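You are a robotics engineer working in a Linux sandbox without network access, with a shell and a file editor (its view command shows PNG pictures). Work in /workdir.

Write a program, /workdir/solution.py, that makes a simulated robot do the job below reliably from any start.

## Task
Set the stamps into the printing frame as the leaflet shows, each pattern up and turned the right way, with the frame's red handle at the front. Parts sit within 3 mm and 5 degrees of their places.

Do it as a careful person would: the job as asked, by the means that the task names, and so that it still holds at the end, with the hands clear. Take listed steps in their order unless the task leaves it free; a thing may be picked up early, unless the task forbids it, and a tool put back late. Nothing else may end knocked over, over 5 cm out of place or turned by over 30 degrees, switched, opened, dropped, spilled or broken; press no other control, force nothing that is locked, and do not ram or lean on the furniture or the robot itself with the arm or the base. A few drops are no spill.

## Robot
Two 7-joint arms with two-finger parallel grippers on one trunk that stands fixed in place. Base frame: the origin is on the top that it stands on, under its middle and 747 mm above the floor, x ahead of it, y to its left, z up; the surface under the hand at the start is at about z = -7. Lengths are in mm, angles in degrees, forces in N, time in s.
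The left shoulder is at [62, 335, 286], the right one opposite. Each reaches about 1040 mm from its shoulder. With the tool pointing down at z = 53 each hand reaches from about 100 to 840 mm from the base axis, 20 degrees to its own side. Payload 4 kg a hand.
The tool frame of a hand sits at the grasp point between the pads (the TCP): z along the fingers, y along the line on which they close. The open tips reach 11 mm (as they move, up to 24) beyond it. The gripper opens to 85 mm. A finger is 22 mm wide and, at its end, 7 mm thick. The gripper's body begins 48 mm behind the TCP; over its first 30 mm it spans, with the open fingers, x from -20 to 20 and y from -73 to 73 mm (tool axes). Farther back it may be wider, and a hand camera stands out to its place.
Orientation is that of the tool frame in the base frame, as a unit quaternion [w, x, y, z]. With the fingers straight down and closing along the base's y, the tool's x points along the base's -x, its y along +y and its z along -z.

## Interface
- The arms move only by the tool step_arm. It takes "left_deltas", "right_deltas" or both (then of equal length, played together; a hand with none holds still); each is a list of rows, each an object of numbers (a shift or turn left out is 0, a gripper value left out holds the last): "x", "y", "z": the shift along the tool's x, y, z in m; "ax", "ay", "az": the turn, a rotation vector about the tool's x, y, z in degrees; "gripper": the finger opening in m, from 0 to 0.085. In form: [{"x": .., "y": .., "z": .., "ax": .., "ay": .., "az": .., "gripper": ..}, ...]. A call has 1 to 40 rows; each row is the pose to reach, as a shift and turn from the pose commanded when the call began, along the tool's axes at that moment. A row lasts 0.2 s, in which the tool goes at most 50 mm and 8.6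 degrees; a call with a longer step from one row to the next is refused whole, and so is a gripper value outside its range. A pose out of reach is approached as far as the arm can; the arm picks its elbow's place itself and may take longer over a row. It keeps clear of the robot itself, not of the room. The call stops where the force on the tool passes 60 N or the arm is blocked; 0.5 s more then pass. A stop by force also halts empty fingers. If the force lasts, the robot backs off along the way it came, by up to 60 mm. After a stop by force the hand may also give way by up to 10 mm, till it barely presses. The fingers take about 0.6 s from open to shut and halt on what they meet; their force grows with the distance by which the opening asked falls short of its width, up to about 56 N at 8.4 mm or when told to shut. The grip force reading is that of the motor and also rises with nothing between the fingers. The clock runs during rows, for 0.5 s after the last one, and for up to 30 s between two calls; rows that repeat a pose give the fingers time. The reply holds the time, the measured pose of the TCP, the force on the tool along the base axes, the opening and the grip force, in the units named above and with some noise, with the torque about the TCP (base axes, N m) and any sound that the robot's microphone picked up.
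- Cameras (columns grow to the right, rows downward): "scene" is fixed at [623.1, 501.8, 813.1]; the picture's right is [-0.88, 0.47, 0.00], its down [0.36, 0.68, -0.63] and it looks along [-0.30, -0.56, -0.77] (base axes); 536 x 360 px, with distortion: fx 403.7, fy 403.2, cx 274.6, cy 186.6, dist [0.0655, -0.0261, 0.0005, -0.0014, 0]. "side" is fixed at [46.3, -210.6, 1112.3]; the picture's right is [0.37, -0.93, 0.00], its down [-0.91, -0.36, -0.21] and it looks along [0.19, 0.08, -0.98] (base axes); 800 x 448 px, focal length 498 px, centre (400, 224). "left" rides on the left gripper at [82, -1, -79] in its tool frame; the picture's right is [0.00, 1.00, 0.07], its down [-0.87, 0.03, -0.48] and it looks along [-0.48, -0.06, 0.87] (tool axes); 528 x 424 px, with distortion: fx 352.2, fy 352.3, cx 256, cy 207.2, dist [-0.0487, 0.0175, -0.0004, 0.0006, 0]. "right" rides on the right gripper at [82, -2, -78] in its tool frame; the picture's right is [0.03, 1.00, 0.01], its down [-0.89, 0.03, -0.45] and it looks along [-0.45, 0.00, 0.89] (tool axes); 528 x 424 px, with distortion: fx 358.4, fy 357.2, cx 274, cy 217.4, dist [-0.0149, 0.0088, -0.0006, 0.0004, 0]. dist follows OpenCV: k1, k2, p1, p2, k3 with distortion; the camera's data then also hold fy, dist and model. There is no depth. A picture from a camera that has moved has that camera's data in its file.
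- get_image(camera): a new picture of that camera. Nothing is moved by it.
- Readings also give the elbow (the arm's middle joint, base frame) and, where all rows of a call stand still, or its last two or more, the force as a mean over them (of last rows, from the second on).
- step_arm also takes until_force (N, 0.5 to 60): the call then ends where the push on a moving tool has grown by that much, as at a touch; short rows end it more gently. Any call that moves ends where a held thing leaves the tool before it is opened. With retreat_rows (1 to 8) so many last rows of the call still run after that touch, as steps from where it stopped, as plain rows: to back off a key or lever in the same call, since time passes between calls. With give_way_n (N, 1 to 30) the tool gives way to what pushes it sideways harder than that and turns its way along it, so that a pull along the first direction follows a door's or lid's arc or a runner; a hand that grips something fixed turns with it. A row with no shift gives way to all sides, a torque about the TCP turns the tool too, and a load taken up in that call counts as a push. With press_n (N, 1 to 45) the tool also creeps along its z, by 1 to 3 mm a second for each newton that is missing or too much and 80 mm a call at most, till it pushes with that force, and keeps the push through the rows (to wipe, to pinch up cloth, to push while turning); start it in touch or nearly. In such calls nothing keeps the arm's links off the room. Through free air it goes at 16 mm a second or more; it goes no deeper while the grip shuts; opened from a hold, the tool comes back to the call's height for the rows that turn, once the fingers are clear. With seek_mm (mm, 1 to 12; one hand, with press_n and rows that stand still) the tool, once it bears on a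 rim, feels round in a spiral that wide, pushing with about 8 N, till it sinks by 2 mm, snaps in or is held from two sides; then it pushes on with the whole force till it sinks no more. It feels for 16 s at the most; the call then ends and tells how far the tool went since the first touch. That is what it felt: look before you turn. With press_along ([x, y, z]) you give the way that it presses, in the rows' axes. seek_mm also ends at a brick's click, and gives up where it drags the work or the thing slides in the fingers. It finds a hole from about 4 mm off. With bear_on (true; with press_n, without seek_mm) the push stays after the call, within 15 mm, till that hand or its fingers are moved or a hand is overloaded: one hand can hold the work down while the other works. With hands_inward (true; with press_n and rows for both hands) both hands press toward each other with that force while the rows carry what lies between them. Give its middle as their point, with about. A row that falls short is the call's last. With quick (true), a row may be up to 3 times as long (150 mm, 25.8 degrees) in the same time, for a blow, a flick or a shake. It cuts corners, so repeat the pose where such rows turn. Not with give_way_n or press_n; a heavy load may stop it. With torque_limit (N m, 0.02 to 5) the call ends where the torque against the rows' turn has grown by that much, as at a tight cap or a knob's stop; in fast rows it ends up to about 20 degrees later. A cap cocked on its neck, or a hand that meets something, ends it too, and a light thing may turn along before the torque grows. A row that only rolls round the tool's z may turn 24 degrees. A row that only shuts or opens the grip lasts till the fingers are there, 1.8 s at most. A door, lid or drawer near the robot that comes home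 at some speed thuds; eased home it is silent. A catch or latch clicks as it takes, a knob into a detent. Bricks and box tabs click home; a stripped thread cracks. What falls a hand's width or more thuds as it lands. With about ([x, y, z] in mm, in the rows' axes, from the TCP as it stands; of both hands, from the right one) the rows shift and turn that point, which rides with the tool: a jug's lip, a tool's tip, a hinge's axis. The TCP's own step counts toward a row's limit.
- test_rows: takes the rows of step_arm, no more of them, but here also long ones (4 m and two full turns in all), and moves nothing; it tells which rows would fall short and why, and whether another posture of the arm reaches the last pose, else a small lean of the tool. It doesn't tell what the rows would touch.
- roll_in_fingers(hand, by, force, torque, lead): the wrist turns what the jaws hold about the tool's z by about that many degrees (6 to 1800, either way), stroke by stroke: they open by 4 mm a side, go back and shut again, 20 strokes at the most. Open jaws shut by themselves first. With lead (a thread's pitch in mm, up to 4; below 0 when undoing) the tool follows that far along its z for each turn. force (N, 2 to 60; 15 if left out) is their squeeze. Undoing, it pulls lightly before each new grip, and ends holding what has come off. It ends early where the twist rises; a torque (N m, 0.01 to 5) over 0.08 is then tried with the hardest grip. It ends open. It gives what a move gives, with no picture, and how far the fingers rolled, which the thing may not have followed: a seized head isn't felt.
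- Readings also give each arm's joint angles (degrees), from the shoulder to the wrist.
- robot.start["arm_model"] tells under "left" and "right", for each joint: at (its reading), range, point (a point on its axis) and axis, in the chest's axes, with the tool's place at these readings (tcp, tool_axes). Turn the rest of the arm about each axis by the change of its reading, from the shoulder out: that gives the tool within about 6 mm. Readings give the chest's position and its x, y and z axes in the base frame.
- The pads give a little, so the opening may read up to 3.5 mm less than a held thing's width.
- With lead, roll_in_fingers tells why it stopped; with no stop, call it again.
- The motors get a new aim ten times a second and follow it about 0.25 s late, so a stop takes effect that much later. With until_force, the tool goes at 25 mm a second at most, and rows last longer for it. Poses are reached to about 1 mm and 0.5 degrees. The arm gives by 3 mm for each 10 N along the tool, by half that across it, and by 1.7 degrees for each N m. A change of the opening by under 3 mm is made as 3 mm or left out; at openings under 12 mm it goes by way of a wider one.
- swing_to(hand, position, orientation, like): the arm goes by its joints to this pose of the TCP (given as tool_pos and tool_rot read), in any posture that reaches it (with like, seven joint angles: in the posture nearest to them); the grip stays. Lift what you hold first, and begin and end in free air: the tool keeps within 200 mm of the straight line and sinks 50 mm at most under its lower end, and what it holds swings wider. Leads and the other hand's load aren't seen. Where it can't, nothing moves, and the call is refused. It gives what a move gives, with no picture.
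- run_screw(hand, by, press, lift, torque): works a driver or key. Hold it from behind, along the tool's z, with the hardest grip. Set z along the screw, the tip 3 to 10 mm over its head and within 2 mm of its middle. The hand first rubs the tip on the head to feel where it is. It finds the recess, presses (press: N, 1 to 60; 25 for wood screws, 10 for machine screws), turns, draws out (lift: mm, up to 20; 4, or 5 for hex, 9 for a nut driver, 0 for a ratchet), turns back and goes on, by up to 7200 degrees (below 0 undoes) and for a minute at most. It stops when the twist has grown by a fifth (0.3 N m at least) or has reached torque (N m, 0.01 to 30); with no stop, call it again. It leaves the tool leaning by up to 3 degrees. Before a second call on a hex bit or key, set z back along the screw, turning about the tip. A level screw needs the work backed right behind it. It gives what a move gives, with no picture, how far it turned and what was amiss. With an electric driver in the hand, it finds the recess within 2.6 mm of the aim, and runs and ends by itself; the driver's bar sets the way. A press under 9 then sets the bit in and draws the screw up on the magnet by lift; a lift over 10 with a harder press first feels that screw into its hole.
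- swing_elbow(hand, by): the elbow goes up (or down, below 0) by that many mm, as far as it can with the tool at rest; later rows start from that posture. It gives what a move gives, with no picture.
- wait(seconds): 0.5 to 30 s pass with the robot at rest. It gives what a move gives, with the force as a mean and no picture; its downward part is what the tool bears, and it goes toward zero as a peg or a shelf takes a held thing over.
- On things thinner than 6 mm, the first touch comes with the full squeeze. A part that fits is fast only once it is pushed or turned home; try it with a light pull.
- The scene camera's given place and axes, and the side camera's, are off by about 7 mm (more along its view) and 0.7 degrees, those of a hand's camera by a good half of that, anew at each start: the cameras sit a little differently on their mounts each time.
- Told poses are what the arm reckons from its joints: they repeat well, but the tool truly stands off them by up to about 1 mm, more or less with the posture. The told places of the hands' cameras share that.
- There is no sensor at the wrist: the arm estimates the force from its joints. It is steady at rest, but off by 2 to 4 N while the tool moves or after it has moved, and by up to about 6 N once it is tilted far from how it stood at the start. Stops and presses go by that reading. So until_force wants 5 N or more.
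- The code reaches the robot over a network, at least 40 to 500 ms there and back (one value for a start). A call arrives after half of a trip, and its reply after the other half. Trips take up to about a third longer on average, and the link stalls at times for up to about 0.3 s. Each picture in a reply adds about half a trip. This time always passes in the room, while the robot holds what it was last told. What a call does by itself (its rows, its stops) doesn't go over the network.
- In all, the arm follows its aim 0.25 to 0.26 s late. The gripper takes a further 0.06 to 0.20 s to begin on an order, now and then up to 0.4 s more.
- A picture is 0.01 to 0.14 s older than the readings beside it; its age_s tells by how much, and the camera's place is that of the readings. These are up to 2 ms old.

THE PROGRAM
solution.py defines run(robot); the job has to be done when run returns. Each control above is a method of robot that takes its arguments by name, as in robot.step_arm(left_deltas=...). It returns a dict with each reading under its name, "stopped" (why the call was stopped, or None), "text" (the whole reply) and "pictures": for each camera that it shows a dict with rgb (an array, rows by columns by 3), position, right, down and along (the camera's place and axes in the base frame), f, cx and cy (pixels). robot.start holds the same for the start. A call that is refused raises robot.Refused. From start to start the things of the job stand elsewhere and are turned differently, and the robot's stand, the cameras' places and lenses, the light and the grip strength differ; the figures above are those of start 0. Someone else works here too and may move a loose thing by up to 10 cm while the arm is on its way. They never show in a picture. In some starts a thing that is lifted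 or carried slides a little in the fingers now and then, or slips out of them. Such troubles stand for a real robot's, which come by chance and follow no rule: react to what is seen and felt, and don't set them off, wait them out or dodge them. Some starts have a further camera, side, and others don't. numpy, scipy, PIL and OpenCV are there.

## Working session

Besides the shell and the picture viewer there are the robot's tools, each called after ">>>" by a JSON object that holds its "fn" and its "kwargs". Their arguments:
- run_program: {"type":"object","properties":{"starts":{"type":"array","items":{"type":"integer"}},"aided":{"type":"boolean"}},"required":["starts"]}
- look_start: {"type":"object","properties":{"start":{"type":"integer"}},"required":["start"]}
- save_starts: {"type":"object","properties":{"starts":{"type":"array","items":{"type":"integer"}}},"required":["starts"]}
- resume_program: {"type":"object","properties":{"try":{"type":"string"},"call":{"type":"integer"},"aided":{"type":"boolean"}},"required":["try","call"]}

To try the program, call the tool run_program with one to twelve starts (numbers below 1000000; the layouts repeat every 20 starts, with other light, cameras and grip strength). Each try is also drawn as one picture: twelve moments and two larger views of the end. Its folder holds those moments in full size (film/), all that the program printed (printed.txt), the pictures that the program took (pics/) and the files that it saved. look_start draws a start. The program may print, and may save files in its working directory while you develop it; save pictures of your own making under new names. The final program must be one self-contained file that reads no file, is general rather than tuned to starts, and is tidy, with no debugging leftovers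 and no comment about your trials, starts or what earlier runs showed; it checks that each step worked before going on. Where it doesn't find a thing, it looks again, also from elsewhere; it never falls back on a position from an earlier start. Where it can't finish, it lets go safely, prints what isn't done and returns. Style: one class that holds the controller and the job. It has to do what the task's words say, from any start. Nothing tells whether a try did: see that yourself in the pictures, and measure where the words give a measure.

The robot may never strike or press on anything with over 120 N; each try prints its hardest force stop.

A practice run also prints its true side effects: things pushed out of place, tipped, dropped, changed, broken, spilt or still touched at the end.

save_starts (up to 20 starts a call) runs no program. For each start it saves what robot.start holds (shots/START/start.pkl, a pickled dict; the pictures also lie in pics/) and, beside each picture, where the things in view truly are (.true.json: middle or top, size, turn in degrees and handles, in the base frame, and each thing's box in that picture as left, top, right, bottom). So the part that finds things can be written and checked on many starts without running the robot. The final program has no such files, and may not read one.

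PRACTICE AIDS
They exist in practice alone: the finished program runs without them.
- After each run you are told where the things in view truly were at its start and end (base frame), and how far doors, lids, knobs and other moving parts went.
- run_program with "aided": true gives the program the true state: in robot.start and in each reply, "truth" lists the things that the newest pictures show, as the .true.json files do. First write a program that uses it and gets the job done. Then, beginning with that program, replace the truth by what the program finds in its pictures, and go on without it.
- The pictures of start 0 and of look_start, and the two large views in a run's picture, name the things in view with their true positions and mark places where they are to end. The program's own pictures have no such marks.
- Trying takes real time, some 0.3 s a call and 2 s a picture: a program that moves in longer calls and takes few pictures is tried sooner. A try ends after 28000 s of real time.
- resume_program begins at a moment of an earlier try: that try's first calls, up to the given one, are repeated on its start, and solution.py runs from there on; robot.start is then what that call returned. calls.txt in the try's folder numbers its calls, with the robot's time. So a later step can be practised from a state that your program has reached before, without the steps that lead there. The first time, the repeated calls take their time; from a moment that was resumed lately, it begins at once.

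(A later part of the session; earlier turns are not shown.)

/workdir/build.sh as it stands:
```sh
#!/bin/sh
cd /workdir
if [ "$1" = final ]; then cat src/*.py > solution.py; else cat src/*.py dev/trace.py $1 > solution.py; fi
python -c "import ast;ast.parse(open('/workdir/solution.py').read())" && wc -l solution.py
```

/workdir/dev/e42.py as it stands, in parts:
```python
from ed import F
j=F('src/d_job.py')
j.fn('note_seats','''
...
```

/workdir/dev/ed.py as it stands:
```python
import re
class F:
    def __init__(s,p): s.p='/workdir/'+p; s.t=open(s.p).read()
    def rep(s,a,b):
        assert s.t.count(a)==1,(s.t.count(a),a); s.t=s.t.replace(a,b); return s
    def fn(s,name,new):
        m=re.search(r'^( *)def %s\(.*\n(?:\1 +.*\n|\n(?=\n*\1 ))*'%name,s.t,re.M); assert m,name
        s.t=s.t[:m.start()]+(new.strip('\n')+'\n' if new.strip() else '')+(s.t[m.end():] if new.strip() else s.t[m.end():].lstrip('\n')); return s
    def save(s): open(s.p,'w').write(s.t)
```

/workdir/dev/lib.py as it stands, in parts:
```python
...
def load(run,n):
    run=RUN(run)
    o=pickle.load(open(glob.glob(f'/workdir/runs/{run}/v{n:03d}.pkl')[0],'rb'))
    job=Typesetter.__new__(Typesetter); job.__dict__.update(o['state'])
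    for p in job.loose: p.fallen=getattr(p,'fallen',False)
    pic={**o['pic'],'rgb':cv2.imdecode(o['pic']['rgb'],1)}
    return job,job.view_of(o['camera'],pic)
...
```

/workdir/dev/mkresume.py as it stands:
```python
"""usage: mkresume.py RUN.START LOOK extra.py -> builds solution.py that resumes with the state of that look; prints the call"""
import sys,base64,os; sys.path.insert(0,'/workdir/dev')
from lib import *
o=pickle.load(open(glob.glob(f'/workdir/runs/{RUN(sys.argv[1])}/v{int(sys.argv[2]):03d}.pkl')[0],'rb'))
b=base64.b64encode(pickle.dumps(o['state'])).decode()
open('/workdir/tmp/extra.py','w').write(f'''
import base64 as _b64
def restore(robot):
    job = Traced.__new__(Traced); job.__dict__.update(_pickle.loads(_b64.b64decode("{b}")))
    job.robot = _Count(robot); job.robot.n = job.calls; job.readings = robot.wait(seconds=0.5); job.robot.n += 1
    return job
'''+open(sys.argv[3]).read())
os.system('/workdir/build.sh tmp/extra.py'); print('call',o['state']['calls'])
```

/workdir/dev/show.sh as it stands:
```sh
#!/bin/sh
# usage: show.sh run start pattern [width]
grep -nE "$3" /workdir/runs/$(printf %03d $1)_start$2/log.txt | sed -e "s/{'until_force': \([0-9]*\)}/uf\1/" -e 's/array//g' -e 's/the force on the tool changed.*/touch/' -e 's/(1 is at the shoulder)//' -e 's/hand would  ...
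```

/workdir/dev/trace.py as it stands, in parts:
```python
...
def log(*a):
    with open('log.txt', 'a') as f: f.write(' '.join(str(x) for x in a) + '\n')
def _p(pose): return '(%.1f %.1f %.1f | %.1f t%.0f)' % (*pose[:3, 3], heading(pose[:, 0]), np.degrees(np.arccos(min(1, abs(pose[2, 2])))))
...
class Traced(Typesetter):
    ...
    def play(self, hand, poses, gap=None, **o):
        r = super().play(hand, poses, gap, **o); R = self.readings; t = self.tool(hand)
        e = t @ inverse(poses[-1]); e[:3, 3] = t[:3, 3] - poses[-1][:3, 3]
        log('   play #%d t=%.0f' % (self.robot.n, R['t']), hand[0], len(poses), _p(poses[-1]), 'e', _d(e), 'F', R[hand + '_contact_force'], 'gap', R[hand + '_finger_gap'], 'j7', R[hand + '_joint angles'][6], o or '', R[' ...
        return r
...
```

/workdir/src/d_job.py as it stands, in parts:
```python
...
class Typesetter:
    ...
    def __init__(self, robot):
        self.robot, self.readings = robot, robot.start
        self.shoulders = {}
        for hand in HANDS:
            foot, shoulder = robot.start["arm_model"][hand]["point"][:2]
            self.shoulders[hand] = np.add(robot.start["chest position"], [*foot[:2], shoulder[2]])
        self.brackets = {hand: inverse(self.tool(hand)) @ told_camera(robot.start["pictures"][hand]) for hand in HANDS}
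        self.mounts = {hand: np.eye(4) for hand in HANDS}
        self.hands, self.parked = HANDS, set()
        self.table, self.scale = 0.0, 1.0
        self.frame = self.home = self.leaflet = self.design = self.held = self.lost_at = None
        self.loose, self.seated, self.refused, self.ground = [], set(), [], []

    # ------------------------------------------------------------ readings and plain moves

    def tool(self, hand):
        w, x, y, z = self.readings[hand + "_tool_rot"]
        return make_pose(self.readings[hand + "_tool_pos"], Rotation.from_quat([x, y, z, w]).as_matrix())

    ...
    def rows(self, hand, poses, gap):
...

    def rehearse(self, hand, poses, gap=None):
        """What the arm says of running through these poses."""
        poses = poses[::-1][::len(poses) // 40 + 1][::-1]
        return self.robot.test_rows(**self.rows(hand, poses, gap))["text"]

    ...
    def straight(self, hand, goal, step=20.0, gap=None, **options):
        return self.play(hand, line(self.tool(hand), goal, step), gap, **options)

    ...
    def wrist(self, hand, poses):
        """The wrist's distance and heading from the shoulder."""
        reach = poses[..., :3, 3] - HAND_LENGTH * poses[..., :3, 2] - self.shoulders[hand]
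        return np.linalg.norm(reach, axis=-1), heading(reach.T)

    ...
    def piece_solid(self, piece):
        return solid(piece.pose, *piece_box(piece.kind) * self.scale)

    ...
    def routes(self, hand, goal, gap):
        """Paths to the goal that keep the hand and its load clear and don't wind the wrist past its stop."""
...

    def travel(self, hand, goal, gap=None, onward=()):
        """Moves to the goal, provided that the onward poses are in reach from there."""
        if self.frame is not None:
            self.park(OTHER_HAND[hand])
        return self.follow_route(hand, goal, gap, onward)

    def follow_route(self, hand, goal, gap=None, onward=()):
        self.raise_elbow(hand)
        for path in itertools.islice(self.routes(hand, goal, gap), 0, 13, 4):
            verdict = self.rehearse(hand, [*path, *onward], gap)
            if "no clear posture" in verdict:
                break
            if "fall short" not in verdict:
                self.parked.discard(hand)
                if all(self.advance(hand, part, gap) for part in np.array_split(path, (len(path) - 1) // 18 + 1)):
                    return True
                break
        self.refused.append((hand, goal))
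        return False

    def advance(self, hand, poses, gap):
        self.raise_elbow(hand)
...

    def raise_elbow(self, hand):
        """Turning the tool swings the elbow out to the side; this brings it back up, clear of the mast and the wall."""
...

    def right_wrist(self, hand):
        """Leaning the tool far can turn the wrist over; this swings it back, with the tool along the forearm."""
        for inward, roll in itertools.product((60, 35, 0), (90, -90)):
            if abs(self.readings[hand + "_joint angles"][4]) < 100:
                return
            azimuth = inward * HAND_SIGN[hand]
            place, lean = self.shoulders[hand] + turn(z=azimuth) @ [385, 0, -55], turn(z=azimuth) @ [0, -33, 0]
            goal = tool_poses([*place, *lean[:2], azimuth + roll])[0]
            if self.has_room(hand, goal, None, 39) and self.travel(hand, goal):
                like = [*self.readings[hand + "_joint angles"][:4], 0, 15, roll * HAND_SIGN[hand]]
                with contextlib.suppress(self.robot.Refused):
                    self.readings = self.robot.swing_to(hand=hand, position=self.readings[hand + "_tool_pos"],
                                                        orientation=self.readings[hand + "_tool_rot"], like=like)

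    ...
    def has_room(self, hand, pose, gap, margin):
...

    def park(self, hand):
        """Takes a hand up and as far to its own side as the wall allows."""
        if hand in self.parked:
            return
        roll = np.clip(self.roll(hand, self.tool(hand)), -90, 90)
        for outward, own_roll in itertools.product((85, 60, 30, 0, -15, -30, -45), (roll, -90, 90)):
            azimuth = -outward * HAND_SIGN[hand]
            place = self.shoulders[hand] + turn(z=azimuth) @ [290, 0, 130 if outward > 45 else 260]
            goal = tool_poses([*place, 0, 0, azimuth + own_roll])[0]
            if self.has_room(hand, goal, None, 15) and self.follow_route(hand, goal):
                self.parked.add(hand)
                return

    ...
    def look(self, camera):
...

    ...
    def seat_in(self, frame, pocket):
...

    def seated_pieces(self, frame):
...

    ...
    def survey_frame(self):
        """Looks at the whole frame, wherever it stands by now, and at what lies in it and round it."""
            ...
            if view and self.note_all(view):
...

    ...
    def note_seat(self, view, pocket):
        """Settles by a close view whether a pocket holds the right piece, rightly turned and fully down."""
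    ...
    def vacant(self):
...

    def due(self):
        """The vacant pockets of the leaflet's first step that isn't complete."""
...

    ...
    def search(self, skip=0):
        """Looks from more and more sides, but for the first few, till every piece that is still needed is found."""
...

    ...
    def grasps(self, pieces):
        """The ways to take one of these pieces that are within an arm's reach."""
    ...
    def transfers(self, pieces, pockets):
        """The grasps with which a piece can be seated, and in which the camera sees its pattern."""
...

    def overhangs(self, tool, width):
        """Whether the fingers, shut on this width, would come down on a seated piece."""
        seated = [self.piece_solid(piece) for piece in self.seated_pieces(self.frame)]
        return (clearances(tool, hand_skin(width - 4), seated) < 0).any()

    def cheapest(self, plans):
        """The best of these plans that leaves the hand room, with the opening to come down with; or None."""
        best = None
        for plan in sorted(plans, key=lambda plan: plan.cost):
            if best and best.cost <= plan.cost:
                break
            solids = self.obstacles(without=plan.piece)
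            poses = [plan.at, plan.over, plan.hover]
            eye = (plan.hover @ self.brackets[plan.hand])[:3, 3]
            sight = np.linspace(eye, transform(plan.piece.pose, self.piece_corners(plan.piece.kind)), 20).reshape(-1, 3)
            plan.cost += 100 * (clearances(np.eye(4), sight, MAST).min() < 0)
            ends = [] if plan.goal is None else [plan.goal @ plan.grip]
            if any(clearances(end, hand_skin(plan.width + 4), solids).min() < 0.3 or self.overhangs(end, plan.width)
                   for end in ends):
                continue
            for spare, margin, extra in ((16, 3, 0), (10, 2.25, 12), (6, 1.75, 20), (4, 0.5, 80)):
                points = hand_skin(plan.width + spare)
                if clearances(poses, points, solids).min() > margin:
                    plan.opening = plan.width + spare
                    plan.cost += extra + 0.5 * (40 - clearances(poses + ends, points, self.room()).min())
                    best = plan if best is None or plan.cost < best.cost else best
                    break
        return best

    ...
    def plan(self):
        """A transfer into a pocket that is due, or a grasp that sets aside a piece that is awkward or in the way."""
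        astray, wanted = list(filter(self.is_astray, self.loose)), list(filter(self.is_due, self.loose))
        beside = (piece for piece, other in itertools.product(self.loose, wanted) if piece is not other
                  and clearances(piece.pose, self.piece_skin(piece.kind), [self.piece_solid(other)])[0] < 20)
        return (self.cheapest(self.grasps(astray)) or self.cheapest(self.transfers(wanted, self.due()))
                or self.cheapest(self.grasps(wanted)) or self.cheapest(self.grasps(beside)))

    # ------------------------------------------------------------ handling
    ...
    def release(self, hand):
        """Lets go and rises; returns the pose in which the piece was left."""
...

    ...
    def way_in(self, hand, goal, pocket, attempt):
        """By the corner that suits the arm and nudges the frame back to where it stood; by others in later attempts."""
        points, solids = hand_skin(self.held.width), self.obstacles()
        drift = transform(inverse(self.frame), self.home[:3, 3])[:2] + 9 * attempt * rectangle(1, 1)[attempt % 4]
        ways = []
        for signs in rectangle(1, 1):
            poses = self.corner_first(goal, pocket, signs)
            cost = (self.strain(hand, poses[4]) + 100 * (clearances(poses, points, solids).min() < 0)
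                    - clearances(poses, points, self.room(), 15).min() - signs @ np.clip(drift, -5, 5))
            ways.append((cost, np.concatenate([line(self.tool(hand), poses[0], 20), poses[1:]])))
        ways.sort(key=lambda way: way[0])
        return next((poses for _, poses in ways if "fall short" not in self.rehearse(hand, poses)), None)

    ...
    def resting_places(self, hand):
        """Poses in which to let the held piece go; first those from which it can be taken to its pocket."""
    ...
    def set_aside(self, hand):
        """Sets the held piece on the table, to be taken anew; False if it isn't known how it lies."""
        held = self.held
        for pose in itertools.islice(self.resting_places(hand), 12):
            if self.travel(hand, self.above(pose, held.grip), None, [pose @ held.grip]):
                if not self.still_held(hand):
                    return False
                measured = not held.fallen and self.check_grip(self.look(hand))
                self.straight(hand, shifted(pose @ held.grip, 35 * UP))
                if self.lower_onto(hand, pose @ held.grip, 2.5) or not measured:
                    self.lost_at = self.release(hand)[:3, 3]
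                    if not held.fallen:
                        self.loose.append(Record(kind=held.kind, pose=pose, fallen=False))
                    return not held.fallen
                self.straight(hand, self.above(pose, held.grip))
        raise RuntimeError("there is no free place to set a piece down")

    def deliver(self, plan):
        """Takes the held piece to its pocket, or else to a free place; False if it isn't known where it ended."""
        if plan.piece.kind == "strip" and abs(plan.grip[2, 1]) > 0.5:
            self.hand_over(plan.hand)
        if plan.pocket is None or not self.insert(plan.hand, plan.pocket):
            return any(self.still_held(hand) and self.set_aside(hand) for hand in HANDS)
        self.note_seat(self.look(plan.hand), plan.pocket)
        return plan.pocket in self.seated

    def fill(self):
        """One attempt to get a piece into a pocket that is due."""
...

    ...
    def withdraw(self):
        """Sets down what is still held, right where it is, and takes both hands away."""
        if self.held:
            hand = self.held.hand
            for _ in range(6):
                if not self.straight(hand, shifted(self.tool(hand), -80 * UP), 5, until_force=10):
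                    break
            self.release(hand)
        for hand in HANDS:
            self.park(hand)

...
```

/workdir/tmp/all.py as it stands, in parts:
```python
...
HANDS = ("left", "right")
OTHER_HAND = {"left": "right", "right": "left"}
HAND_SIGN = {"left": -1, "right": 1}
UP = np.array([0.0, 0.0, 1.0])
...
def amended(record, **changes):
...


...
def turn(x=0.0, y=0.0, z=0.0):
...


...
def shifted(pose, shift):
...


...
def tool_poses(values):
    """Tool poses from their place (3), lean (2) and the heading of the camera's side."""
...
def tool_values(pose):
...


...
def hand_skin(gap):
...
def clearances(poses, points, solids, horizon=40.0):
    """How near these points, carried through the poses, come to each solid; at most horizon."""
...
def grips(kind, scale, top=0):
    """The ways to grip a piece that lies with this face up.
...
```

```bash
cd /workdir/dev && cp -r ../src ../tmp/src_v2 && cat > e47.py <<'EOF'
from ed import F
j=F('src/d_job.py')
j.rep('''        self.loose, self.seated, self.refused, self.ground = [], set(), [], []
''','''        self.loose, self.seated, self.refused, self.ground = [], set(), [], []
        self.verdict, self.regrips = "", 0
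''')
j.fn('rehearse','''
    def can_play(self, hand, poses, gap=None):
        """Whether the arm says that it can run through these poses; its words are kept as the verdict."""
        poses = poses[::-1][::len(poses) // 40 + 1][::-1]
        self.verdict = self.robot.test_rows(**self.rows(hand, poses, gap))["text"]
        return "fall short" not in self.verdict
''')
j.fn('travel','''
    def travel(self, hand, goal, gap=None, onward=()):
        """Moves to the goal, provided that the onward poses are in reach from there."""
        self.park(OTHER_HAND[hand])
        arrived = self.follow_route(hand, goal, gap, onward)
        if not arrived and "joint 1" in self.verdict and self.right_arm(hand):
            arrived = self.follow_route(hand, goal, gap, onward)
        if not arrived:
            self.refused.append((hand, goal))
        return arrived
''')
j.fn('follow_route','''
    def follow_route(self, hand, goal, gap=None, onward=()):
        self.raise_elbow(hand)
        self.verdict = ""
        for path in itertools.islice(self.routes(hand, goal, gap), 0, 13, 4):
            if self.can_play(hand, [*path, *onward], gap):
                self.parked.discard(hand)
                return all(self.advance(hand, part, gap) for part in np.array_split(path, (len(path) - 1) // 18 + 1))
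            if "no clear posture" in self.verdict:
                break
        return False
''')
j.fn('right_wrist','''
    def is_turned_over(self, hand):
        """Close reaches can turn the shoulder over, and leaning the tool far the wrist; both narrow the reach."""
        angles = self.readings[hand + "_joint angles"]
        return max(abs(angles[0] * HAND_SIGN[hand] - self.wrist(hand, self.tool(hand))[1]), abs(angles[4])) > 100

    def right_arm(self, hand):
        """Swings an arm that is turned over back, at a pose where this hardly moves the tool; True if it did."""
        if self.frame is None or not self.is_turned_over(hand):
            return False
        self.park(OTHER_HAND[hand])
        for inward, roll in itertools.product((60, 35, 0, -35), (90, -90)):
            azimuth = inward * HAND_SIGN[hand]
            place, lean = self.shoulders[hand] + turn(z=azimuth) @ [385, 0, -55], turn(z=azimuth) @ [0, -33, 0]
            goal = tool_poses([*place, *lean[:2], azimuth + roll])[0]
            if self.has_room(hand, goal, None, 39) and self.follow_route(hand, goal):
                like = [inward, 0, 0, 135, 0, 15, roll * HAND_SIGN[hand]]
                with contextlib.suppress(self.robot.Refused):
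                    self.readings = self.robot.swing_to(hand=hand, position=self.readings[hand + "_tool_pos"],
                                                        orientation=self.readings[hand + "_tool_rot"], like=like)
                if not self.is_turned_over(hand):
                    return True
        return False
''')
j.rep('''        if hand in self.parked:
            return
        roll''','''        if hand in self.parked or self.frame is None:
            return
        roll''')
j.rep('''if "fall short" not in self.rehearse(hand, poses)), None)''','''if self.can_play(hand, poses)), None)''')
j.rep('''        for hand in HANDS:
            self.right_wrist(hand)
''','''        for hand in set(HANDS) - self.parked:
            self.right_arm(hand)
''')
j.fn('overhangs','''
    def overhangs(self, tool, width, margin=0.0):
        """Whether the fingers, shut on this width, would come down on a seated piece."""
        seated = [self.piece_solid(piece) for piece in self.seated_pieces(self.frame)]
        return (clearances(tool, hand_skin(width - 4), seated) < margin).any()
''')
j.rep('''            if any(clearances(end, hand_skin(plan.width + 4), solids).min() < 0.3 or self.overhangs(end, plan.width)
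                   for end in ends):
                continue
''','''            if ends and (clearances(ends, hand_skin(plan.width + 4), solids).min() < 0.3
                         or self.overhangs(ends, plan.width, 1.5)):
                continue
''')
j.rep('''        return (self.cheapest(self.grasps(astray)) or self.cheapest(self.transfers(wanted, self.due()))
                or self.cheapest(self.grasps(wanted)) or self.cheapest(self.grasps(beside)))
''','''        regrips = (amended(grasp, cost=grasp.cost + 55 + 200 * self.regrips) for grasp in self.grasps(wanted))
        return (self.cheapest(self.grasps(astray)) or self.cheapest([*self.transfers(wanted, self.due()), *regrips])
                or self.cheapest(self.grasps(beside)))
''')
j.rep('''        held = self.held
        for pose in itertools.islice(self.resting_places(hand), 12):''','''        held, self.regrips = self.held, self.regrips + 1
        for pose in itertools.islice(self.resting_places(hand), 0, 60, 3):''')
j.rep('''        raise RuntimeError("there is no free place to set a piece down")
''','''        self.set_down(hand)
        return False

    def set_down(self, hand):
        """Lowers the held piece, right where it is, till it bears on something, and lets go."""
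        for _ in range(6):
            if not self.straight(hand, shifted(self.tool(hand), -80 * UP), 5, until_force=10):
                break
        self.lost_at = self.release(hand)[:3, 3]
''')
j.rep('''            hand = self.held.hand
            for _ in range(6):
                if not self.straight(hand, shifted(self.tool(hand), -80 * UP), 5, until_force=10):
                    break
            self.release(hand)
''','''            self.set_down(self.held.hand)
''')
j.rep('''"""Sets down what is still held, right where it is, and takes both hands away."""''','''"""Sets down what is still held and takes both hands away."""''')
j.rep('''        self.note_seat(self.look(plan.hand), plan.pocket)
''','''        self.regrips = 0
        self.note_seat(self.look(plan.hand), plan.pocket)
''')
j.save()
t=F('dev/trace.py')
t.fn('rehearse','''
    def can_play(self, hand, poses, gap=None):
        r = super().can_play(hand, poses, gap)
        if not r: log('   UNREACH', hand, len(poses), _p(poses[-1]), self.verdict[:170])
        return r
    def right_arm(self, hand):
        a, o = self.readings[hand + '_joint angles'], self.is_turned_over(hand); r = super().right_arm(hand)
        if o: log('RIGHTED' if r else 'RIGHTBAD', hand, 'held', bool(self.held), a, self.readings[hand + '_joint angles'], 't', self.readings['t'], self.readings['text'][:200].replace('\\n', ' '))
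        return r
    def set_down(self, hand):
        log('SETDOWN'); super().set_down(hand)
''').rep("'j7', R[hand + '_joint angles'][6], o or ''","'j', np.round(R[hand + '_joint angles']).astype(int), 'el', np.round(R[hand + '_elbow']).astype(int), o or ''").save()
EOF
python e47.py && cd .. && ./build.sh && awk 'length>120' src/*.py; grep -n "rehearse\|right_wrist" src/*.py dev/x_*.py; cd dev; cat > t48.py <<'EOF'
from lib import *
job,v=load('30.50',62); job.seated=set(range(15))-{12}; job.regrips=0
for sc in (.92,1,1.08):
    job.scale=sc; seat=job.seat_in(job.frame,12); S=[job.piece_solid(p) for p in job.seated_pieces(job.frame)]
    print(sc,[(round(tool_values(g.grip)[4]),round(g.cost),round(float(clearances(seat@g.grip,hand_skin(g.width-4),S).min()),1)) for g in grips('diamond',sc)[:48] if g.cost<50])
EOF
OMP_NUM_THREADS=1 python t48.py
```

```text
1900 solution.py
dev/x_wrist.py:4:    job.right_wrist('left')
0.92 [(0, 25, 3.4), (0, 0, 5.4), (0, 25, 3.4), (-12, 37, 2.2), (-12, 12, 5.4), (-12, 37, 2.4), (12, 49, 2.4), (12, 24, 5.4), (12, 49, 2.2), (-24, 49, 1.1), (-24, 24, 5.4), (-24, 49, 1.8), (24, 48, 5.4), (-35, 35, 4.1), (-45, 45, 2.7)]
1 [(0, 47, -0.8), (0, 23, 5.2), (0, 0, 6.9), (0, 23, 5.2), (0, 47, -0.8), (-12, 35, 3.2), (-12, 12, 6.9), (-12, 35, 4.2), (12, 47, 4.2), (12, 24, 6.9), (12, 47, 3.2), (-24, 47, 1.8), (-24, 24, 6.7), (-24, 47, 3.6), (24, 48, 6.7), (-35, 35, 4.5), (-45, 45, 1.9)]
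1.08 [(0, 43, 1.0), (0, 22, 7.0), (0, 0, 8.4), (0, 22, 7.0), (0, 43, 1.0), (-12, 34, 4.6), (-12, 12, 8.4), (-12, 34, 5.9), (12, 46, 5.9), (12, 24, 8.4), (12, 46, 4.6), (-24, 46, 2.1), (-24, 24, 7.6), (-24, 46, 5.3), (24, 48, 7.6), (-35, 35, 4.8), (-45, 45, 1.6)]
```

```bash
cd /workdir && sed -i 's/"joint 1" in self.verdict/"at its end" in self.verdict/' src/d_job.py && ./build.sh
```

```text
1900 solution.py
```

>>> {"fn": "run_program", "kwargs": {"starts": [50,45,28,25]}}

```text
start 50: the program ran to its end; ended at 534 s after 354 calls; force stops 0; side effects: none; picture: runs/031_start50/film.png
truly, at the start (base frame, mm): printing frame middle [341.0, 9.0, 6.0], turned -89.0 degrees; chevron stamp middle [361.0, 158.0, 7.0], turned -83.0 degrees; chevron stamp middle [273.0, 250.0, 7.0], turned -159.0 degrees; diamond stamp middle [367.0, 243.0, 7.0], turned 97.0 degrees; chevron stamp middle [220.0, -181.0, 7.0], turned -164.0 degrees; chevron stamp middle [369.0, 323.0, 7.0], turned -161.0 degrees; cross stamp middle [227.0, -357.0, 7.0], turned -110.0 degrees; bar stamp middle [139.0, 257.0, 7.0], turned 142.0 degrees; dot stamp middle [300.0, -169.0, 7.0], turned -11.0 degrees; bar stamp middle [125.0, 65.0, 7.0], turned -26.0 degrees; cross stamp middle [149.0, -253.0, 7.0], turned 65.0 degrees; bar stamp middle [151.0, 125.0, 7.0], turned -79.0 degrees; chevron stamp middle [386.0, -261.0, 7.0], turned 100.0 degrees; diamond stamp middle [113.0, -158.0, 7.0], turned 80.0 degrees; chevron stamp middle [201.0, -281.0, 7.0], turned 33.0 degrees; bar stamp middle [254.0, 184.0, 7.0], turned 54.0 degrees
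truly, at the end (base frame, mm): printing frame middle [340.0, 12.0, 6.0], turned -90.0 degrees; chevron stamp middle [400.0, 91.0, 23.0], turned -90.0 degrees; chevron stamp middle [400.0, 52.0, 23.0], turned -90.0 degrees; diamond stamp middle [400.0, 12.0, 23.0], turned 90.0 degrees; chevron stamp middle [291.0, -29.0, 23.0], turned 0.0 degrees; chevron stamp middle [401.0, -67.0, 23.0], turned 90.0 degrees; cross stamp middle [346.0, -68.0, 23.0], turned 0.0 degrees; bar stamp middle [291.0, -69.0, 23.0], turned -180.0 degrees; dot stamp middle [346.0, 11.0, 23.0], turned 0.0 degrees; bar stamp middle [290.0, 91.0, 23.0], turned 0.0 degrees; cross stamp middle [345.0, 91.0, 23.0], turned -180.0 degrees; bar stamp middle [346.0, 51.0, 23.0], turned -90.0 degrees; chevron stamp middle [401.0, -28.0, 23.0], turned 90.0 degrees; diamond stamp middle [291.0, 11.0, 23.0], turned 90.0 degrees; chevron stamp middle [291.0, 51.0, 23.0], turned 0.0 degrees; bar stamp middle [345.0, -28.0, 23.0], turned -90.0 degrees
All stamps and both strips are set in the frame.
seated 17 real 517 pics 66 MEASURE:1 RIGHTED:1 WAYIN:17 UNREACH:2 NOROUTE:2 NOFRAME:2

start 45: the program ran to its end; ended at 690 s after 404 calls; force stops 0; side effects: none; picture: runs/031_start45/film.png
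truly, at the start (base frame, mm): printing frame middle [316.0, -24.0, 4.0], turned -67.0 degrees; chevron stamp middle [418.0, -250.0, 5.0], turned -180.0 degrees; chevron stamp middle [156.0, -275.0, 5.0], turned 132.0 degrees; diamond stamp middle [177.0, 187.0, 5.0], turned 92.0 degrees; chevron stamp middle [357.0, 157.0, 5.0], turned -166.0 degrees; chevron stamp middle [192.0, 293.0, 5.0], turned -54.0 degrees; cross stamp middle [237.0, -237.0, 5.0], turned -177.0 degrees; bar stamp middle [106.0, 82.0, 5.0], turned 95.0 degrees; dot stamp middle [411.0, -153.0, 5.0], turned 32.0 degrees; bar stamp middle [281.0, 132.0, 5.0], turned 23.0 degrees; cross stamp middle [319.0, -388.0, 5.0], turned 31.0 degrees; bar stamp middle [21.0, 156.0, 5.0], turned -73.0 degrees; chevron stamp middle [307.0, 241.0, 5.0], turned -88.0 degrees; diamond stamp middle [341.0, -287.0, 5.0], turned 90.0 degrees; chevron stamp middle [110.0, 201.0, 5.0], turned 30.0 degrees; bar stamp middle [354.0, -196.0, 5.0], turned -158.0 degrees
truly, at the end (base frame, mm): printing frame middle [315.0, -25.0, 4.0], turned -67.0 degrees; chevron stamp middle [356.0, 37.0, 21.0], turned -67.0 degrees; chevron stamp middle [285.0, -81.0, 21.0], turned 23.0 degrees; diamond stamp middle [372.0, -1.0, 21.0], turned 23.0 degrees; chevron stamp middle [253.0, -6.0, 21.0], turned 23.0 degrees; chevron stamp middle [388.0, -37.0, 21.0], turned 113.0 degrees; cross stamp middle [288.0, 52.0, 21.0], turned -157.0 degrees; bar stamp middle [237.0, 30.0, 21.0], turned -157.0 degrees; dot stamp middle [321.0, -22.0, 21.0], turned 113.0 degrees; bar stamp middle [336.0, -59.0, 21.0], turned 113.0 degrees; cross stamp middle [353.0, -97.0, 21.0], turned 23.0 degrees; bar stamp middle [301.0, -119.0,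 21.0], turned -157.0 degrees; chevron stamp middle [340.0, 74.0, 21.0], turned -67.0 degrees; diamond stamp middle [269.0, -43.0, 21.0], turned -157.0 degrees; chevron stamp middle [404.0, -75.0, 21.0], turned 113.0 degrees; bar stamp middle [305.0, 15.0, 21.0], turned 113.0 degrees
All stamps and both strips are set in the frame.
seated 17 real 635 pics 72 UNREACH:4 NOROUTE:2 RIGHTED:1 MEASURE:1 WAYIN:20 DROPPED:1 INSERTFAIL:1 SEARCH:1 NOFRAME:2

start 28: the program ran to its end; ended at 675 s after 446 calls; force stops 0; side effects: none; picture: runs/031_start28/film.png
truly, at the start (base frame, mm): printing frame middle [316.0, -141.0, 12.0], turned -89.0 degrees; chevron stamp middle [133.0, -203.0, 12.0], turned 155.0 degrees; chevron stamp middle [178.0, 11.0, 12.0], turned 156.0 degrees; diamond stamp middle [155.0, -371.0, 12.0], turned 162.0 degrees; chevron stamp middle [212.0, 115.0, 12.0], turned 174.0 degrees; chevron stamp middle [261.0, 159.0, 12.0], turned -93.0 degrees; cross stamp middle [117.0, 155.0, 12.0], turned -125.0 degrees; bar stamp middle [351.0, -327.0, 12.0], turned -170.0 degrees; dot stamp middle [360.0, 58.0, 12.0], turned -6.0 degrees; bar stamp middle [297.0, -373.0, 12.0], turned -12.0 degrees; cross stamp middle [237.0, 34.0, 12.0], turned 9.0 degrees; bar stamp middle [356.0, 154.0, 12.0], turned 144.0 degrees; chevron stamp middle [137.0, 92.0, 12.0], turned -95.0 degrees; diamond stamp middle [223.0, -309.0, 12.0], turned -88.0 degrees; chevron stamp middle [376.0, -387.0, 12.0], turned 0.0 degrees; bar stamp middle [222.0, -381.0, 12.0], turned 172.0 degrees
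truly, at the end (base frame, mm): printing frame middle [314.0, -141.0, 12.0], turned -89.0 degrees; chevron stamp middle [374.0, -61.0, 28.0], turned -89.0 degrees; chevron stamp middle [375.0, -180.0, 28.0], turned 91.0 degrees; diamond stamp middle [266.0, -142.0, 28.0], turned -179.0 degrees; chevron stamp middle [376.0, -219.0, 28.0], turned 91.0 degrees; chevron stamp middle [374.0, -101.0, 28.0], turned -89.0 degrees; cross stamp middle [319.0, -62.0, 28.0], turned -89.0 degrees; bar stamp middle [320.0, -102.0, 28.0], turned 91.0 degrees; dot stamp middle [320.0, -141.0, 28.0], turned 1.0 degrees; bar stamp middle [265.0, -63.0, 28.0], turned -179.0 degrees; cross stamp middle [322.0, -219.0, 28.0], turned 1.0 degrees; bar stamp middle [321.0, -181.0, 28.0], turned 91.0 degrees; chevron stamp middle [265.0, -102.0, 28.0], turned 1.0 degrees; diamond stamp middle [375.0, -140.0, 28.0], turned -179.0 degrees; chevron stamp middle [266.0, -181.0, 28.0], turned 1.0 degrees; bar stamp middle [267.0, -221.0, 28.0], turned -179.0 degrees
All stamps and both strips are set in the frame.
seated 17 real 627 pics 77 MEASURE:1 WAYIN:19 DROPPED:1 INSERTFAIL:1 SEARCH:1 NOFRAME:5 FALLEN:1 ASIDE:2 GRIPBAD:2 PICKFAIL:2 NOTTHERE:1 RIGHTED:1 SLID:1

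start 25: the program ran to its end; ended at 606 s after 373 calls; force stops 0; side effects: none; picture: runs/031_start25/film.png
truly, at the start (base frame, mm): printing frame middle [316.0, -24.0, 4.0], turned -67.0 degrees; chevron stamp middle [418.0, -250.0, 5.0], turned -180.0 degrees; chevron stamp middle [156.0, -275.0, 5.0], turned 132.0 degrees; diamond stamp middle [177.0, 187.0, 5.0], turned 92.0 degrees; chevron stamp middle [357.0, 157.0, 5.0], turned -166.0 degrees; chevron stamp middle [192.0, 293.0, 5.0], turned -54.0 degrees; cross stamp middle [237.0, -237.0, 5.0], turned -177.0 degrees; bar stamp middle [106.0, 82.0, 5.0], turned 95.0 degrees; dot stamp middle [411.0, -153.0, 5.0], turned 32.0 degrees; bar stamp middle [281.0, 132.0, 5.0], turned 23.0 degrees; cross stamp middle [319.0, -388.0, 5.0], turned 31.0 degrees; bar stamp middle [21.0, 156.0, 5.0], turned -73.0 degrees; chevron stamp middle [307.0, 241.0, 5.0], turned -88.0 degrees; diamond stamp middle [341.0, -287.0, 5.0], turned 90.0 degrees; chevron stamp middle [110.0, 201.0, 5.0], turned 30.0 degrees; bar stamp middle [354.0, -196.0, 5.0], turned -158.0 degrees
truly, at the end (base frame, mm): printing frame middle [315.0, -24.0, 4.0], turned -67.0 degrees; chevron stamp middle [341.0, 74.0, 21.0], turned -67.0 degrees; chevron stamp middle [285.0, -80.0, 21.0], turned 23.0 degrees; diamond stamp middle [269.0, -44.0, 21.0], turned 113.0 degrees; chevron stamp middle [254.0, -6.0, 21.0], turned 23.0 degrees; chevron stamp middle [403.0, -75.0, 21.0], turned 113.0 degrees; cross stamp middle [290.0, 53.0, 21.0], turned 113.0 degrees; bar stamp middle [238.0, 31.0, 21.0], turned -157.0 degrees; dot stamp middle [321.0, -22.0, 21.0], turned 113.0 degrees; bar stamp middle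 [336.0, -59.0, 21.0], turned 113.0 degrees; cross stamp middle [352.0, -96.0, 21.0], turned 23.0 degrees; bar stamp middle [300.0, -118.0, 21.0], turned -157.0 degrees; chevron stamp middle [356.0, 37.0, 21.0], turned -67.0 degrees; diamond stamp middle [373.0, -1.0, 21.0], turned 23.0 degrees; chevron stamp middle [387.0, -38.0, 21.0], turned 113.0 degrees; bar stamp middle [305.0, 16.0, 21.0], turned 112.0 degrees
All stamps and both strips are set in the frame.
seated 17 real 551 pics 67 MEASURE:1 RIGHTED:1 WAYIN:17 NOFRAME:2
```

```bash
cd /workdir && grep -h -B2 RIGHTED runs/031_start*/log.txt | sed 's/  */ /g' | cut -c1-300; echo; dev/show.sh 31 28 '^[A-Z]|^insert|^pick| plan|GRIPBAD|SLID' 130 | grep -B3 -A22 DROPPED; cd dev; python ins_stats.py 30 31
```

```text
 play #59 t=113 l 11 (176.1 92.2 245.7 | -43.2 t21) e [-0.9 0.0 -0.6 0.2 0.1 0.2] F [0.4, -0.4, 0.8] gap 85.1 j [-101 16 -157 135 -2 40 -9] el [ 20 440 690] 
 play #60 t=116 l 11 (252.6 -3.3 230.7 | 30.0 t33) e [0.7 -0.1 0.5 0.2 0.3 0.1] F [-0.4, 1.4, -0.7] gap 85.1 j [-100 1 -154 134 -12 14 -74] el [ 42 332 707] 
RIGHTED left held False [-88.1, 31.3, -151.9, 135.1, 2.5, 63.9, 53.0] [-23.5, 1.1, -81.8, 132.9, 1.2, 14.5, -89.4] t 123.2 t: 123.2 left_tool_pos: [252.9, -3.2, 230.9] left_tool_rot: [0.269, 0.927, 0.251, 0.074] left_contact_force: [0.3, 0.7, -0.2] left_wrist_torque: [-0.26, 0.18, 0.09] left_finger_
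--
seat 5 q 1.00 l 0.97 [-0.0 0.4 0.0 0.2 -0.5 0.1]
 play #277 t=415 r 10 (252.4 3.4 230.9 | 150.0 t33) e [0.1 0.5 -0.1 0.0 0.2 0.1] F [-0.4, -0.4, -2.4] gap 41.5 j [ -94 1 -148 134 -12 14 107] el [ 43 -333 707] 
RIGHTED right held False [-110.3, -32.9, -141.0, 118.0, -33.7, 39.5, 82.1] [-26.1, 1.4, -84.1, 133.3, -0.5, 13.8, 92.7] t 422.4 t: 422.4 left_tool_pos: [86.5, 619.1, 417.2] left_tool_rot: [-0.001, 0.889, 0.457, -0.001] left_contact_force: [1.2, -1.1, 1.1] left_wrist_torque: [0.02, 0.2, -0.15] left_f
--
 elbow t=20 [ 8. 108. 640.] [ -4. 291. 700.] j7 71.9 
 play #12 t=24 l 15 (252.6 -3.4 230.9 | 30.0 t33) e [0.1 -0.4 -0.4 0.3 -0.1 0.2] F [-1.6, 2.8, -0.8] gap 85.2 j [139 34 115 136 -70 50 -13] el [-112 162 631] 
RIGHTED left held False [114.4, -10.6, 110.5, 95.5, 10.1, 80.9, 174.9] [69.8, -1.7, 9.6, 135.0, 1.8, 13.8, -91.6] t 30.3 t: 30.3 left_tool_pos: [252.8, -4.2, 230.1] left_tool_rot: [0.272, 0.927, 0.247, 0.075] left_contact_force: [0.5, 2.0, -1.1] left_wrist_torque: [-0.48, 0.38, -0.19] left_finger_ga
--
 look 14 right #55
 play #57 t=105 r 7 (252.6 3.3 230.8 | 150.0 t33) e [-0.1 -0.3 -0.2 -0.2 0.2 -0.4] F [0.9, 1.7, -0.4] gap 85.3 j [ -82 1 -137 134 -9 14 103] el [ 44 -334 707] 
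RIGHTED right held False [-104.1, -31.6, -148.0, 85.9, -48.2, 65.2, 91.5] [-28.8, 1.3, -86.6, 133.4, -0.1, 13.8, 92.2] t 112.0 t: 112.0 left_tool_pos: [85.4, 616.6, 418.4] left_tool_rot: [-0.001, 0.045, 0.999, 0.002] left_contact_force: [0.5, 0.9, 1.3] left_wrist_torque: [-0.04, 0.16, -0.14] left_fi

69: plan chevron (179.0 11.2 -0.5 | 156.3 t0) left pocket 3 cost -13 spare 16 (0.0 0.0 33.0 | 180.0 t0) 1.0s
74:pick chevron
79:WAYIN
83:DROPPED chevron (377.7 -179.9 91.0 | -88.9 t0)
84:INSERTFAIL 3 held False
85:SEARCH {'chevron': 1}
109:FALLEN chevron (388.3 -168.3 42.8 | 134.4 t68) up 0.38 q 0.98 l 0.84 3.9s
111: plan chevron (388.3 -168.3 42.8 | 134.4 t68) left pocket None cost 89 spare 16 (0.0 -25.8 24.4 | -90.0 t45) 0.1s
134: plan chevron (389.4 -168.9 39.4 | 134.4 t68) left pocket None cost 91 spare 16 (0.0 -25.8 24.4 | -90.0 t45) 0.0s
141:pick chevron
142:ASIDE
146: GRIPBAD q 0.65 l 0.00 [-0.0 0.0 0.0 0.0 0.0 0.0]
151: plan diamond (224.7 -307.9 -0.2 | 1.5 t0) left pocket 2 cost 7 spare 16 (0.0 0.0 33.0 | 0.0 t0) 0.9s
154: plan diamond (223.4 -310.1 0.0 | 1.4 t0) left pocket 2 cost -12 spare 16 (0.0 0.0 33.0 | 0.0 t0) 0.9s
159:pick diamond
164:WAYIN
169:insert 2 held False
173: plan chevron (132.7 -203.2 -0.1 | 154.8 t0) left pocket 0 cost 7 spare 16 (0.0 0.0 33.0 | 0.0 t0) 0.7s
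176: plan chevron (133.2 -203.0 -0.5 | 155.2 t0) left pocket 0 cost -9 spare 16 (0.0 0.0 33.0 | 0.0 t0) 0.9s
181:pick chevron
187:WAYIN
192:insert 0 held False
196: plan chevron (137.3 -129.8 -0.8 | 92.2 t0) left pocket 3 cost 6 spare 16 (0.0 0.0 33.0 | 180.0 t0) 0.6s
199: plan chevron (136.9 -129.8 -0.7 | 92.3 t0) left pocket 3 cost -14 spare 16 (0.0 0.0 33.0 | 180.0 t0) 0.6s
204:pick chevron
209:WAYIN
stamp 213 ok 209 [-1.43 -1.17 -0.91 -0.45  0.05  0.67  0.96]
   030_start45 307 chevron False 1.5 | before 0.4 0.1 -0.0 0.2 -0.2 0.0 | after -0.0 -0.1 -0.0 0.0 -0.0 0.1 | grip -0.2 -0.0 -2.0 -0.0 0.1 0.0 | seat
   030_start54 265 cross False 1.3 | before -0.1 -0.4 -0.2 0.1 -0.2 0.0 | after -0.2 0.0 0.1 0.0 0.0 -0.0 | grip -0.3 0.0 -1.1 -0.1 -0.8 -0.1 | seat
   031_start28 78 chevron False 32.0 | before -0.2 0.3 -0.9 0.3 -0.2 0.0 | after | grip | seat
   031_start28 382 cross True 1.0 | before -0.4 -0.7 0.5 0.1 -0.3 -0.0 | after 0.6 0.3 -0.2 -0.3 0.1 -0.0 | grip | seat -0.0 0.4 0.0 0.2 -0.5 0.1
   031_start45 314 cross False 6.8 | before 0.2 0.4 -0.2 0.1 0.0 -0.0 | after -0.1 -0.4 -0.1 0.0 -0.0 -0.0 | grip -0.0 0.2 0.1 0.8 -0.0 0.1 | seat
strip 29 ok 26 [-1.23 -1.16 -0.86 -0.19  0.46  0.81  0.9 ]
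   031_start28 559 strip False 2.4 | before 0.3 -0.2 0.9 0.1 0.0 -0.1 | after -0.1 -0.1 -0.1 -0.0 0.0 -0.0 | grip 0.1 0.1 -2.2 0.1 0.3 0.1 | seat
   031_start45 462 strip False 1.8 | before 0.2 0.2 -0.5 0.4 0.2 0.3 | after -0.2 -0.3 0.3 -0.3 -0.1 -0.0 | grip -0.1 -0.1 -1.3 -0.1 0.1 0.1 | seat
   031_start45 493 strip False 3.3 | before 0.4 0.4 0.0 0.3 0.1 -0.1 | after -0.1 -0.2 0.3 -0.1 -0.1 0.0 | grip 0.3 -0.0 0.3 -0.1 -1.5 0.0 | seat
```

```bash
cd /workdir && sed -i 's/@ \[385, 0, -55\]/@ [440, 0, -58]/; s/like = \[inward, 0, 0, 135, 0, 15/like = [inward, 8, 0, 127, 0, 13/' src/d_job.py && cat > tmp/r50.py <<'EOF'
def run(robot):
    job = restore(robot); job.verdict, job.regrips = '', 0
    def work(job):
        if not job.set_aside('left'): job.search()
        for _ in range(8):
            job.fill()
            if not job.vacant():
                job.survey_frame()
                if not job.vacant(): return
    Traced.work = work
    try: job.run()
    except Exception: print(_tb.format_exc())
EOF
python dev/mkresume.py 30.50 64 tmp/r50.py
```

```text
1918 solution.py
call 367
```

>>> {"fn": "resume_program", "kwargs": {"try": "030_start50", "call": 367}}

```text
start 50: the program ran to its end; ended at 651 s after 74 calls; force stops 0; side effects: none; picture: runs/032_start50/film.png
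truly, at the start (base frame, mm): printing frame middle [341.0, 9.0, 6.0], turned -89.0 degrees; chevron stamp middle [361.0, 158.0, 7.0], turned -83.0 degrees; chevron stamp middle [273.0, 250.0, 7.0], turned -159.0 degrees; diamond stamp middle [367.0, 243.0, 7.0], turned 97.0 degrees; chevron stamp middle [220.0, -181.0, 7.0], turned -164.0 degrees; chevron stamp middle [369.0, 323.0, 7.0], turned -161.0 degrees; cross stamp middle [227.0, -357.0, 7.0], turned -110.0 degrees; bar stamp middle [139.0, 257.0, 7.0], turned 142.0 degrees; dot stamp middle [300.0, -169.0, 7.0], turned -11.0 degrees; bar stamp middle [125.0, 65.0, 7.0], turned -26.0 degrees; cross stamp middle [149.0, -253.0, 7.0], turned 65.0 degrees; bar stamp middle [151.0, 125.0, 7.0], turned -79.0 degrees; chevron stamp middle [386.0, -261.0, 7.0], turned 100.0 degrees; diamond stamp middle [113.0, -158.0, 7.0], turned 80.0 degrees; chevron stamp middle [201.0, -281.0, 7.0], turned 33.0 degrees; bar stamp middle [254.0, 184.0, 7.0], turned 54.0 degrees
truly, at the end (base frame, mm): printing frame middle [339.0, 9.0, 6.0], turned -89.0 degrees; chevron stamp middle [400.0, 50.0, 23.0], turned -89.0 degrees; chevron stamp middle [399.0, 90.0, 23.0], turned -89.0 degrees; diamond stamp middle [401.0, 10.0, 23.0], turned -89.0 degrees; chevron stamp middle [291.0, -31.0, 23.0], turned 1.0 degrees; chevron stamp middle [402.0, -70.0, 23.0], turned 91.0 degrees; cross stamp middle [345.0, 89.0, 23.0], turned -179.0 degrees; bar stamp middle [292.0, -71.0, 23.0], turned -179.0 degrees; dot stamp middle [346.0, 10.0, 23.0], turned 1.0 degrees; bar stamp middle [290.0, 89.0, 23.0], turned 1.0 degrees; cross stamp middle [346.0, -70.0, 23.0], turned -179.0 degrees; bar stamp middle [345.0, 50.0, 23.0],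 turned -89.0 degrees; chevron stamp middle [401.0, -29.0, 23.0], turned 91.0 degrees; diamond stamp middle [291.0, 9.0, 23.0], turned 91.0 degrees; chevron stamp middle [290.0, 49.0, 23.0], turned 0.0 degrees; bar stamp middle [346.0, -30.0, 23.0], turned 91.0 degrees
All stamps and both strips are set in the frame.
```

```bash
cd /workdir && dev/show.sh 32 50 '.' 200 | grep -vE 'frame q|NOFRAME|final ' | sed -E 's/ e \[[^]]*\] F \[[^]]*\]//' | head -48
```

```text
1:ASIDE
2: elbow t=551 [458. 400. 169.] [403. 362. 528.] j7 -105.1 
3: UNREACH left 10 (270.6 -140.1 28.1 | -44.0 t45) left (row 3: joint 1 at its end ; short by 10.0 mm and 5.0 degrees; another posture of the arm re
4: UNREACH left 11 (270.6 -140.1 28.1 | -44.0 t45) left (row 2: joint 1 at its end ; short by 7.0 mm and 1.0 degrees; another posture of the 
5: UNREACH left 17 (270.6 -140.1 28.1 | -44.0 t45) left (row 3: joint 1, 4 at its end ; short by 10.0 mm and 0.0 degrees
6: UNREACH left 11 (270.6 -140.1 28.1 | -44.0 t45) left (row 2: joint 1 at its end ; short by 6.0 mm and 1.0 degrees; another posture of the 
7: NOROUTE left (270.6 -140.1 85.1 | -44.0 t45) 5.8s
8: elbow t=552 [403. 362. 528.] [400. 357. 533.] j7 -109.4 
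9: elbow t=553 [400. 357. 533.] [399. 357. 533.] j7 -109.4 
10: play #377 t=558 l 18 (280.1 -51.2 227.8 | 30.0 t33) gap 36.0 j [ 171 -19 99 129 61 25 -148] el [191 338 686] 
11:RIGHTED left held True [172.1, -55.7, 123.3, 139.7, 170.5, 21.7, -105.1] [61.2, 5.9, 1.2, 127.6, 0.6, 13.6, -90.5] t 563.8 t: 563.8 left_tool_pos: [279.4, -50.8, 228.0] left_tool_rot: [0.273, 0.927
12: play #380 t=568 l 11 (270.6 -140.1 85.1 | -44.0 t45) gap 36.0 j [109 45 41 132 -2 -25 -40] el [-34 43 579] 
13: look 65 left #381
14: SLID q 0.85 l 0.95 [-0.5 3.3 -1.1 4.3 -0.0 0.1]
15: play #382 t=569 l 1 (269.8 -140.0 66.1 | -44.2 t41) gap 36.0 j [105 45 37 129 0 -20 -41] el [-11 40 582] 
16: play #383 t=571 l 8 (269.3 -139.7 29.1 | -43.8 t41) gap 36.0 j [104 51 35 129 0 -26 -44] el [-14 8 547] uf10 
17: play #384 t=572 l 2 (270.0 -140.1 30.4 | -43.6 t41) gap 41.5 j [104 51 35 129 0 -25 -44] el [-12 9 548] 
18: play #385 t=573 l 3 (270.0 -140.1 88.1 | -43.6 t41) gap 41.5 j [106 41 39 129 1 -17 -40] el [-13 60 600] 
19: plan bar (287.6 -156.6 -5.2 | -134.0 t0) left pocket 14 cost 2 spare 16 (0.0 0.0 33.0 | 90.0 t0) 0.2s
20: play #387 t=576 l 6 (287.6 -156.6 83.9 | -44.0 t0) gap 52.4 j [ 64 44 -2 85 2 51 -23] el [194 71 589] 
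21: look 66 left #388
22: plan bar (286.5 -154.9 -5.4 | 46.7 t0) left pocket 14 cost -13 spare 16 (0.0 0.0 33.0 | -90.0 t0) 0.2s
23: play #389 t=577 l 2 (286.5 -154.9 45.3 | -43.3 t0) gap 52.4 j [ 63 47 -2 86 2 46 -23] el [204 57 572] 
24: play #390 t=579 l 4 (286.5 -154.9 27.6 | -43.3 t0) gap 52.4 j [ 64 49 -2 87 2 44 -23] el [206 48 562] uf12 
25: play #391 t=580 l 2 (287.4 -154.2 27.2 | -43.5 t0) gap 36.0 j [ 64 49 -2 87 2 44 -24] el [205 48 562] 
26: play #392 t=581 l 3 (286.5 -154.9 83.9 | -43.3 t0) gap 36.0 j [ 64 44 -2 86 2 51 -23] el [193 73 591] 
27:pick bar
28: play #394 t=583 l 7 (292.2 -70.8 84.7 | -89.2 t0) gap 36.0 j [ 49 38 -16 100 13 44 18] el [233 140 619] 
29: look 67 left #395
30: grip q 0.87 l 0.87 [0.5 -0.2 0.3 -0.3 -0.0 0.1]
32:WAYIN
33: play #397 t=588 l 18 (293.7 -69.8 46.7 | -89.2 t0) gap 36.0 j [ 51 42 -14 102 15 39 17] el [240 119 602] uf22 
34: play #398 t=590 l 3 (294.1 -69.8 41.2 | -89.5 t0) gap 36.0 j [ 51 42 -13 102 15 38 16] el [241 116 599] uf10 
35: play #399 t=591 l 2 (293.8 -70.3 43.2 | -89.5 t0) gap 41.1 j [ 51 42 -13 102 15 38 16] el [241 115 599] 
36: play #400 t=592 l 3 (293.8 -70.3 84.4 | -89.5 t0) gap 41.1 j [ 50 38 -15 100 14 44 18] el [229 138 620] 
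37:insert 14 held False
38: look 68 left #401
40:seat 14 q 1.00 l 0.94 [0.7 -0.2 -0.3 0.4 -0.0 0.0]
41: plan strip (426.3 286.8 -5.0 | 95.3 t0) left pocket 16 cost 8 spare 16 (0.0 0.0 34.3 | 0.0 t0) 0.3s
42: play #403 t=596 l 14 (362.6 114.7 84.5 | 6.4 t0) gap 32.3 j [ 42 28 10 119 -8 34 -33] el [212 200 656] 
43: play #404 t=599 l 13 (426.3 286.8 83.9 | 95.3 t0) gap 32.3 j [ 32 31 35 120 -28 38 -73] el [250 219 645] 
44: look 69 left #405
45: plan strip (426.1 287.7 -5.1 | 95.4 t0) left pocket 16 cost -11 spare 16 (0.0 0.0 34.3 | 0.0 t0) 0.2s
46: play #406 t=601 l 2 (426.1 287.7 45.5 | 95.4 t0) gap 32.3 j [ 28 36 30 122 -34 31 -69] el [281 218 626] 
47: play #407 t=602 l 4 (426.1 287.7 29.2 | 95.4 t0) gap 32.3 j [ 26 38 28 122 -36 29 -67] el [296 220 617] uf12 
48: play #408 t=604 l 2 (427.3 288.1 29.5 | 95.6 t0) gap 16.0 j [ 26 38 28 122 -36 29 -67] el [296 220 617] 
49: play #409 t=605 l 3 (426.1 287.7 83.9 | 95.4 t0) gap 16.0 j [ 31 31 34 120 -29 37 -72] el [249 223 646] 
50:pick strip
```

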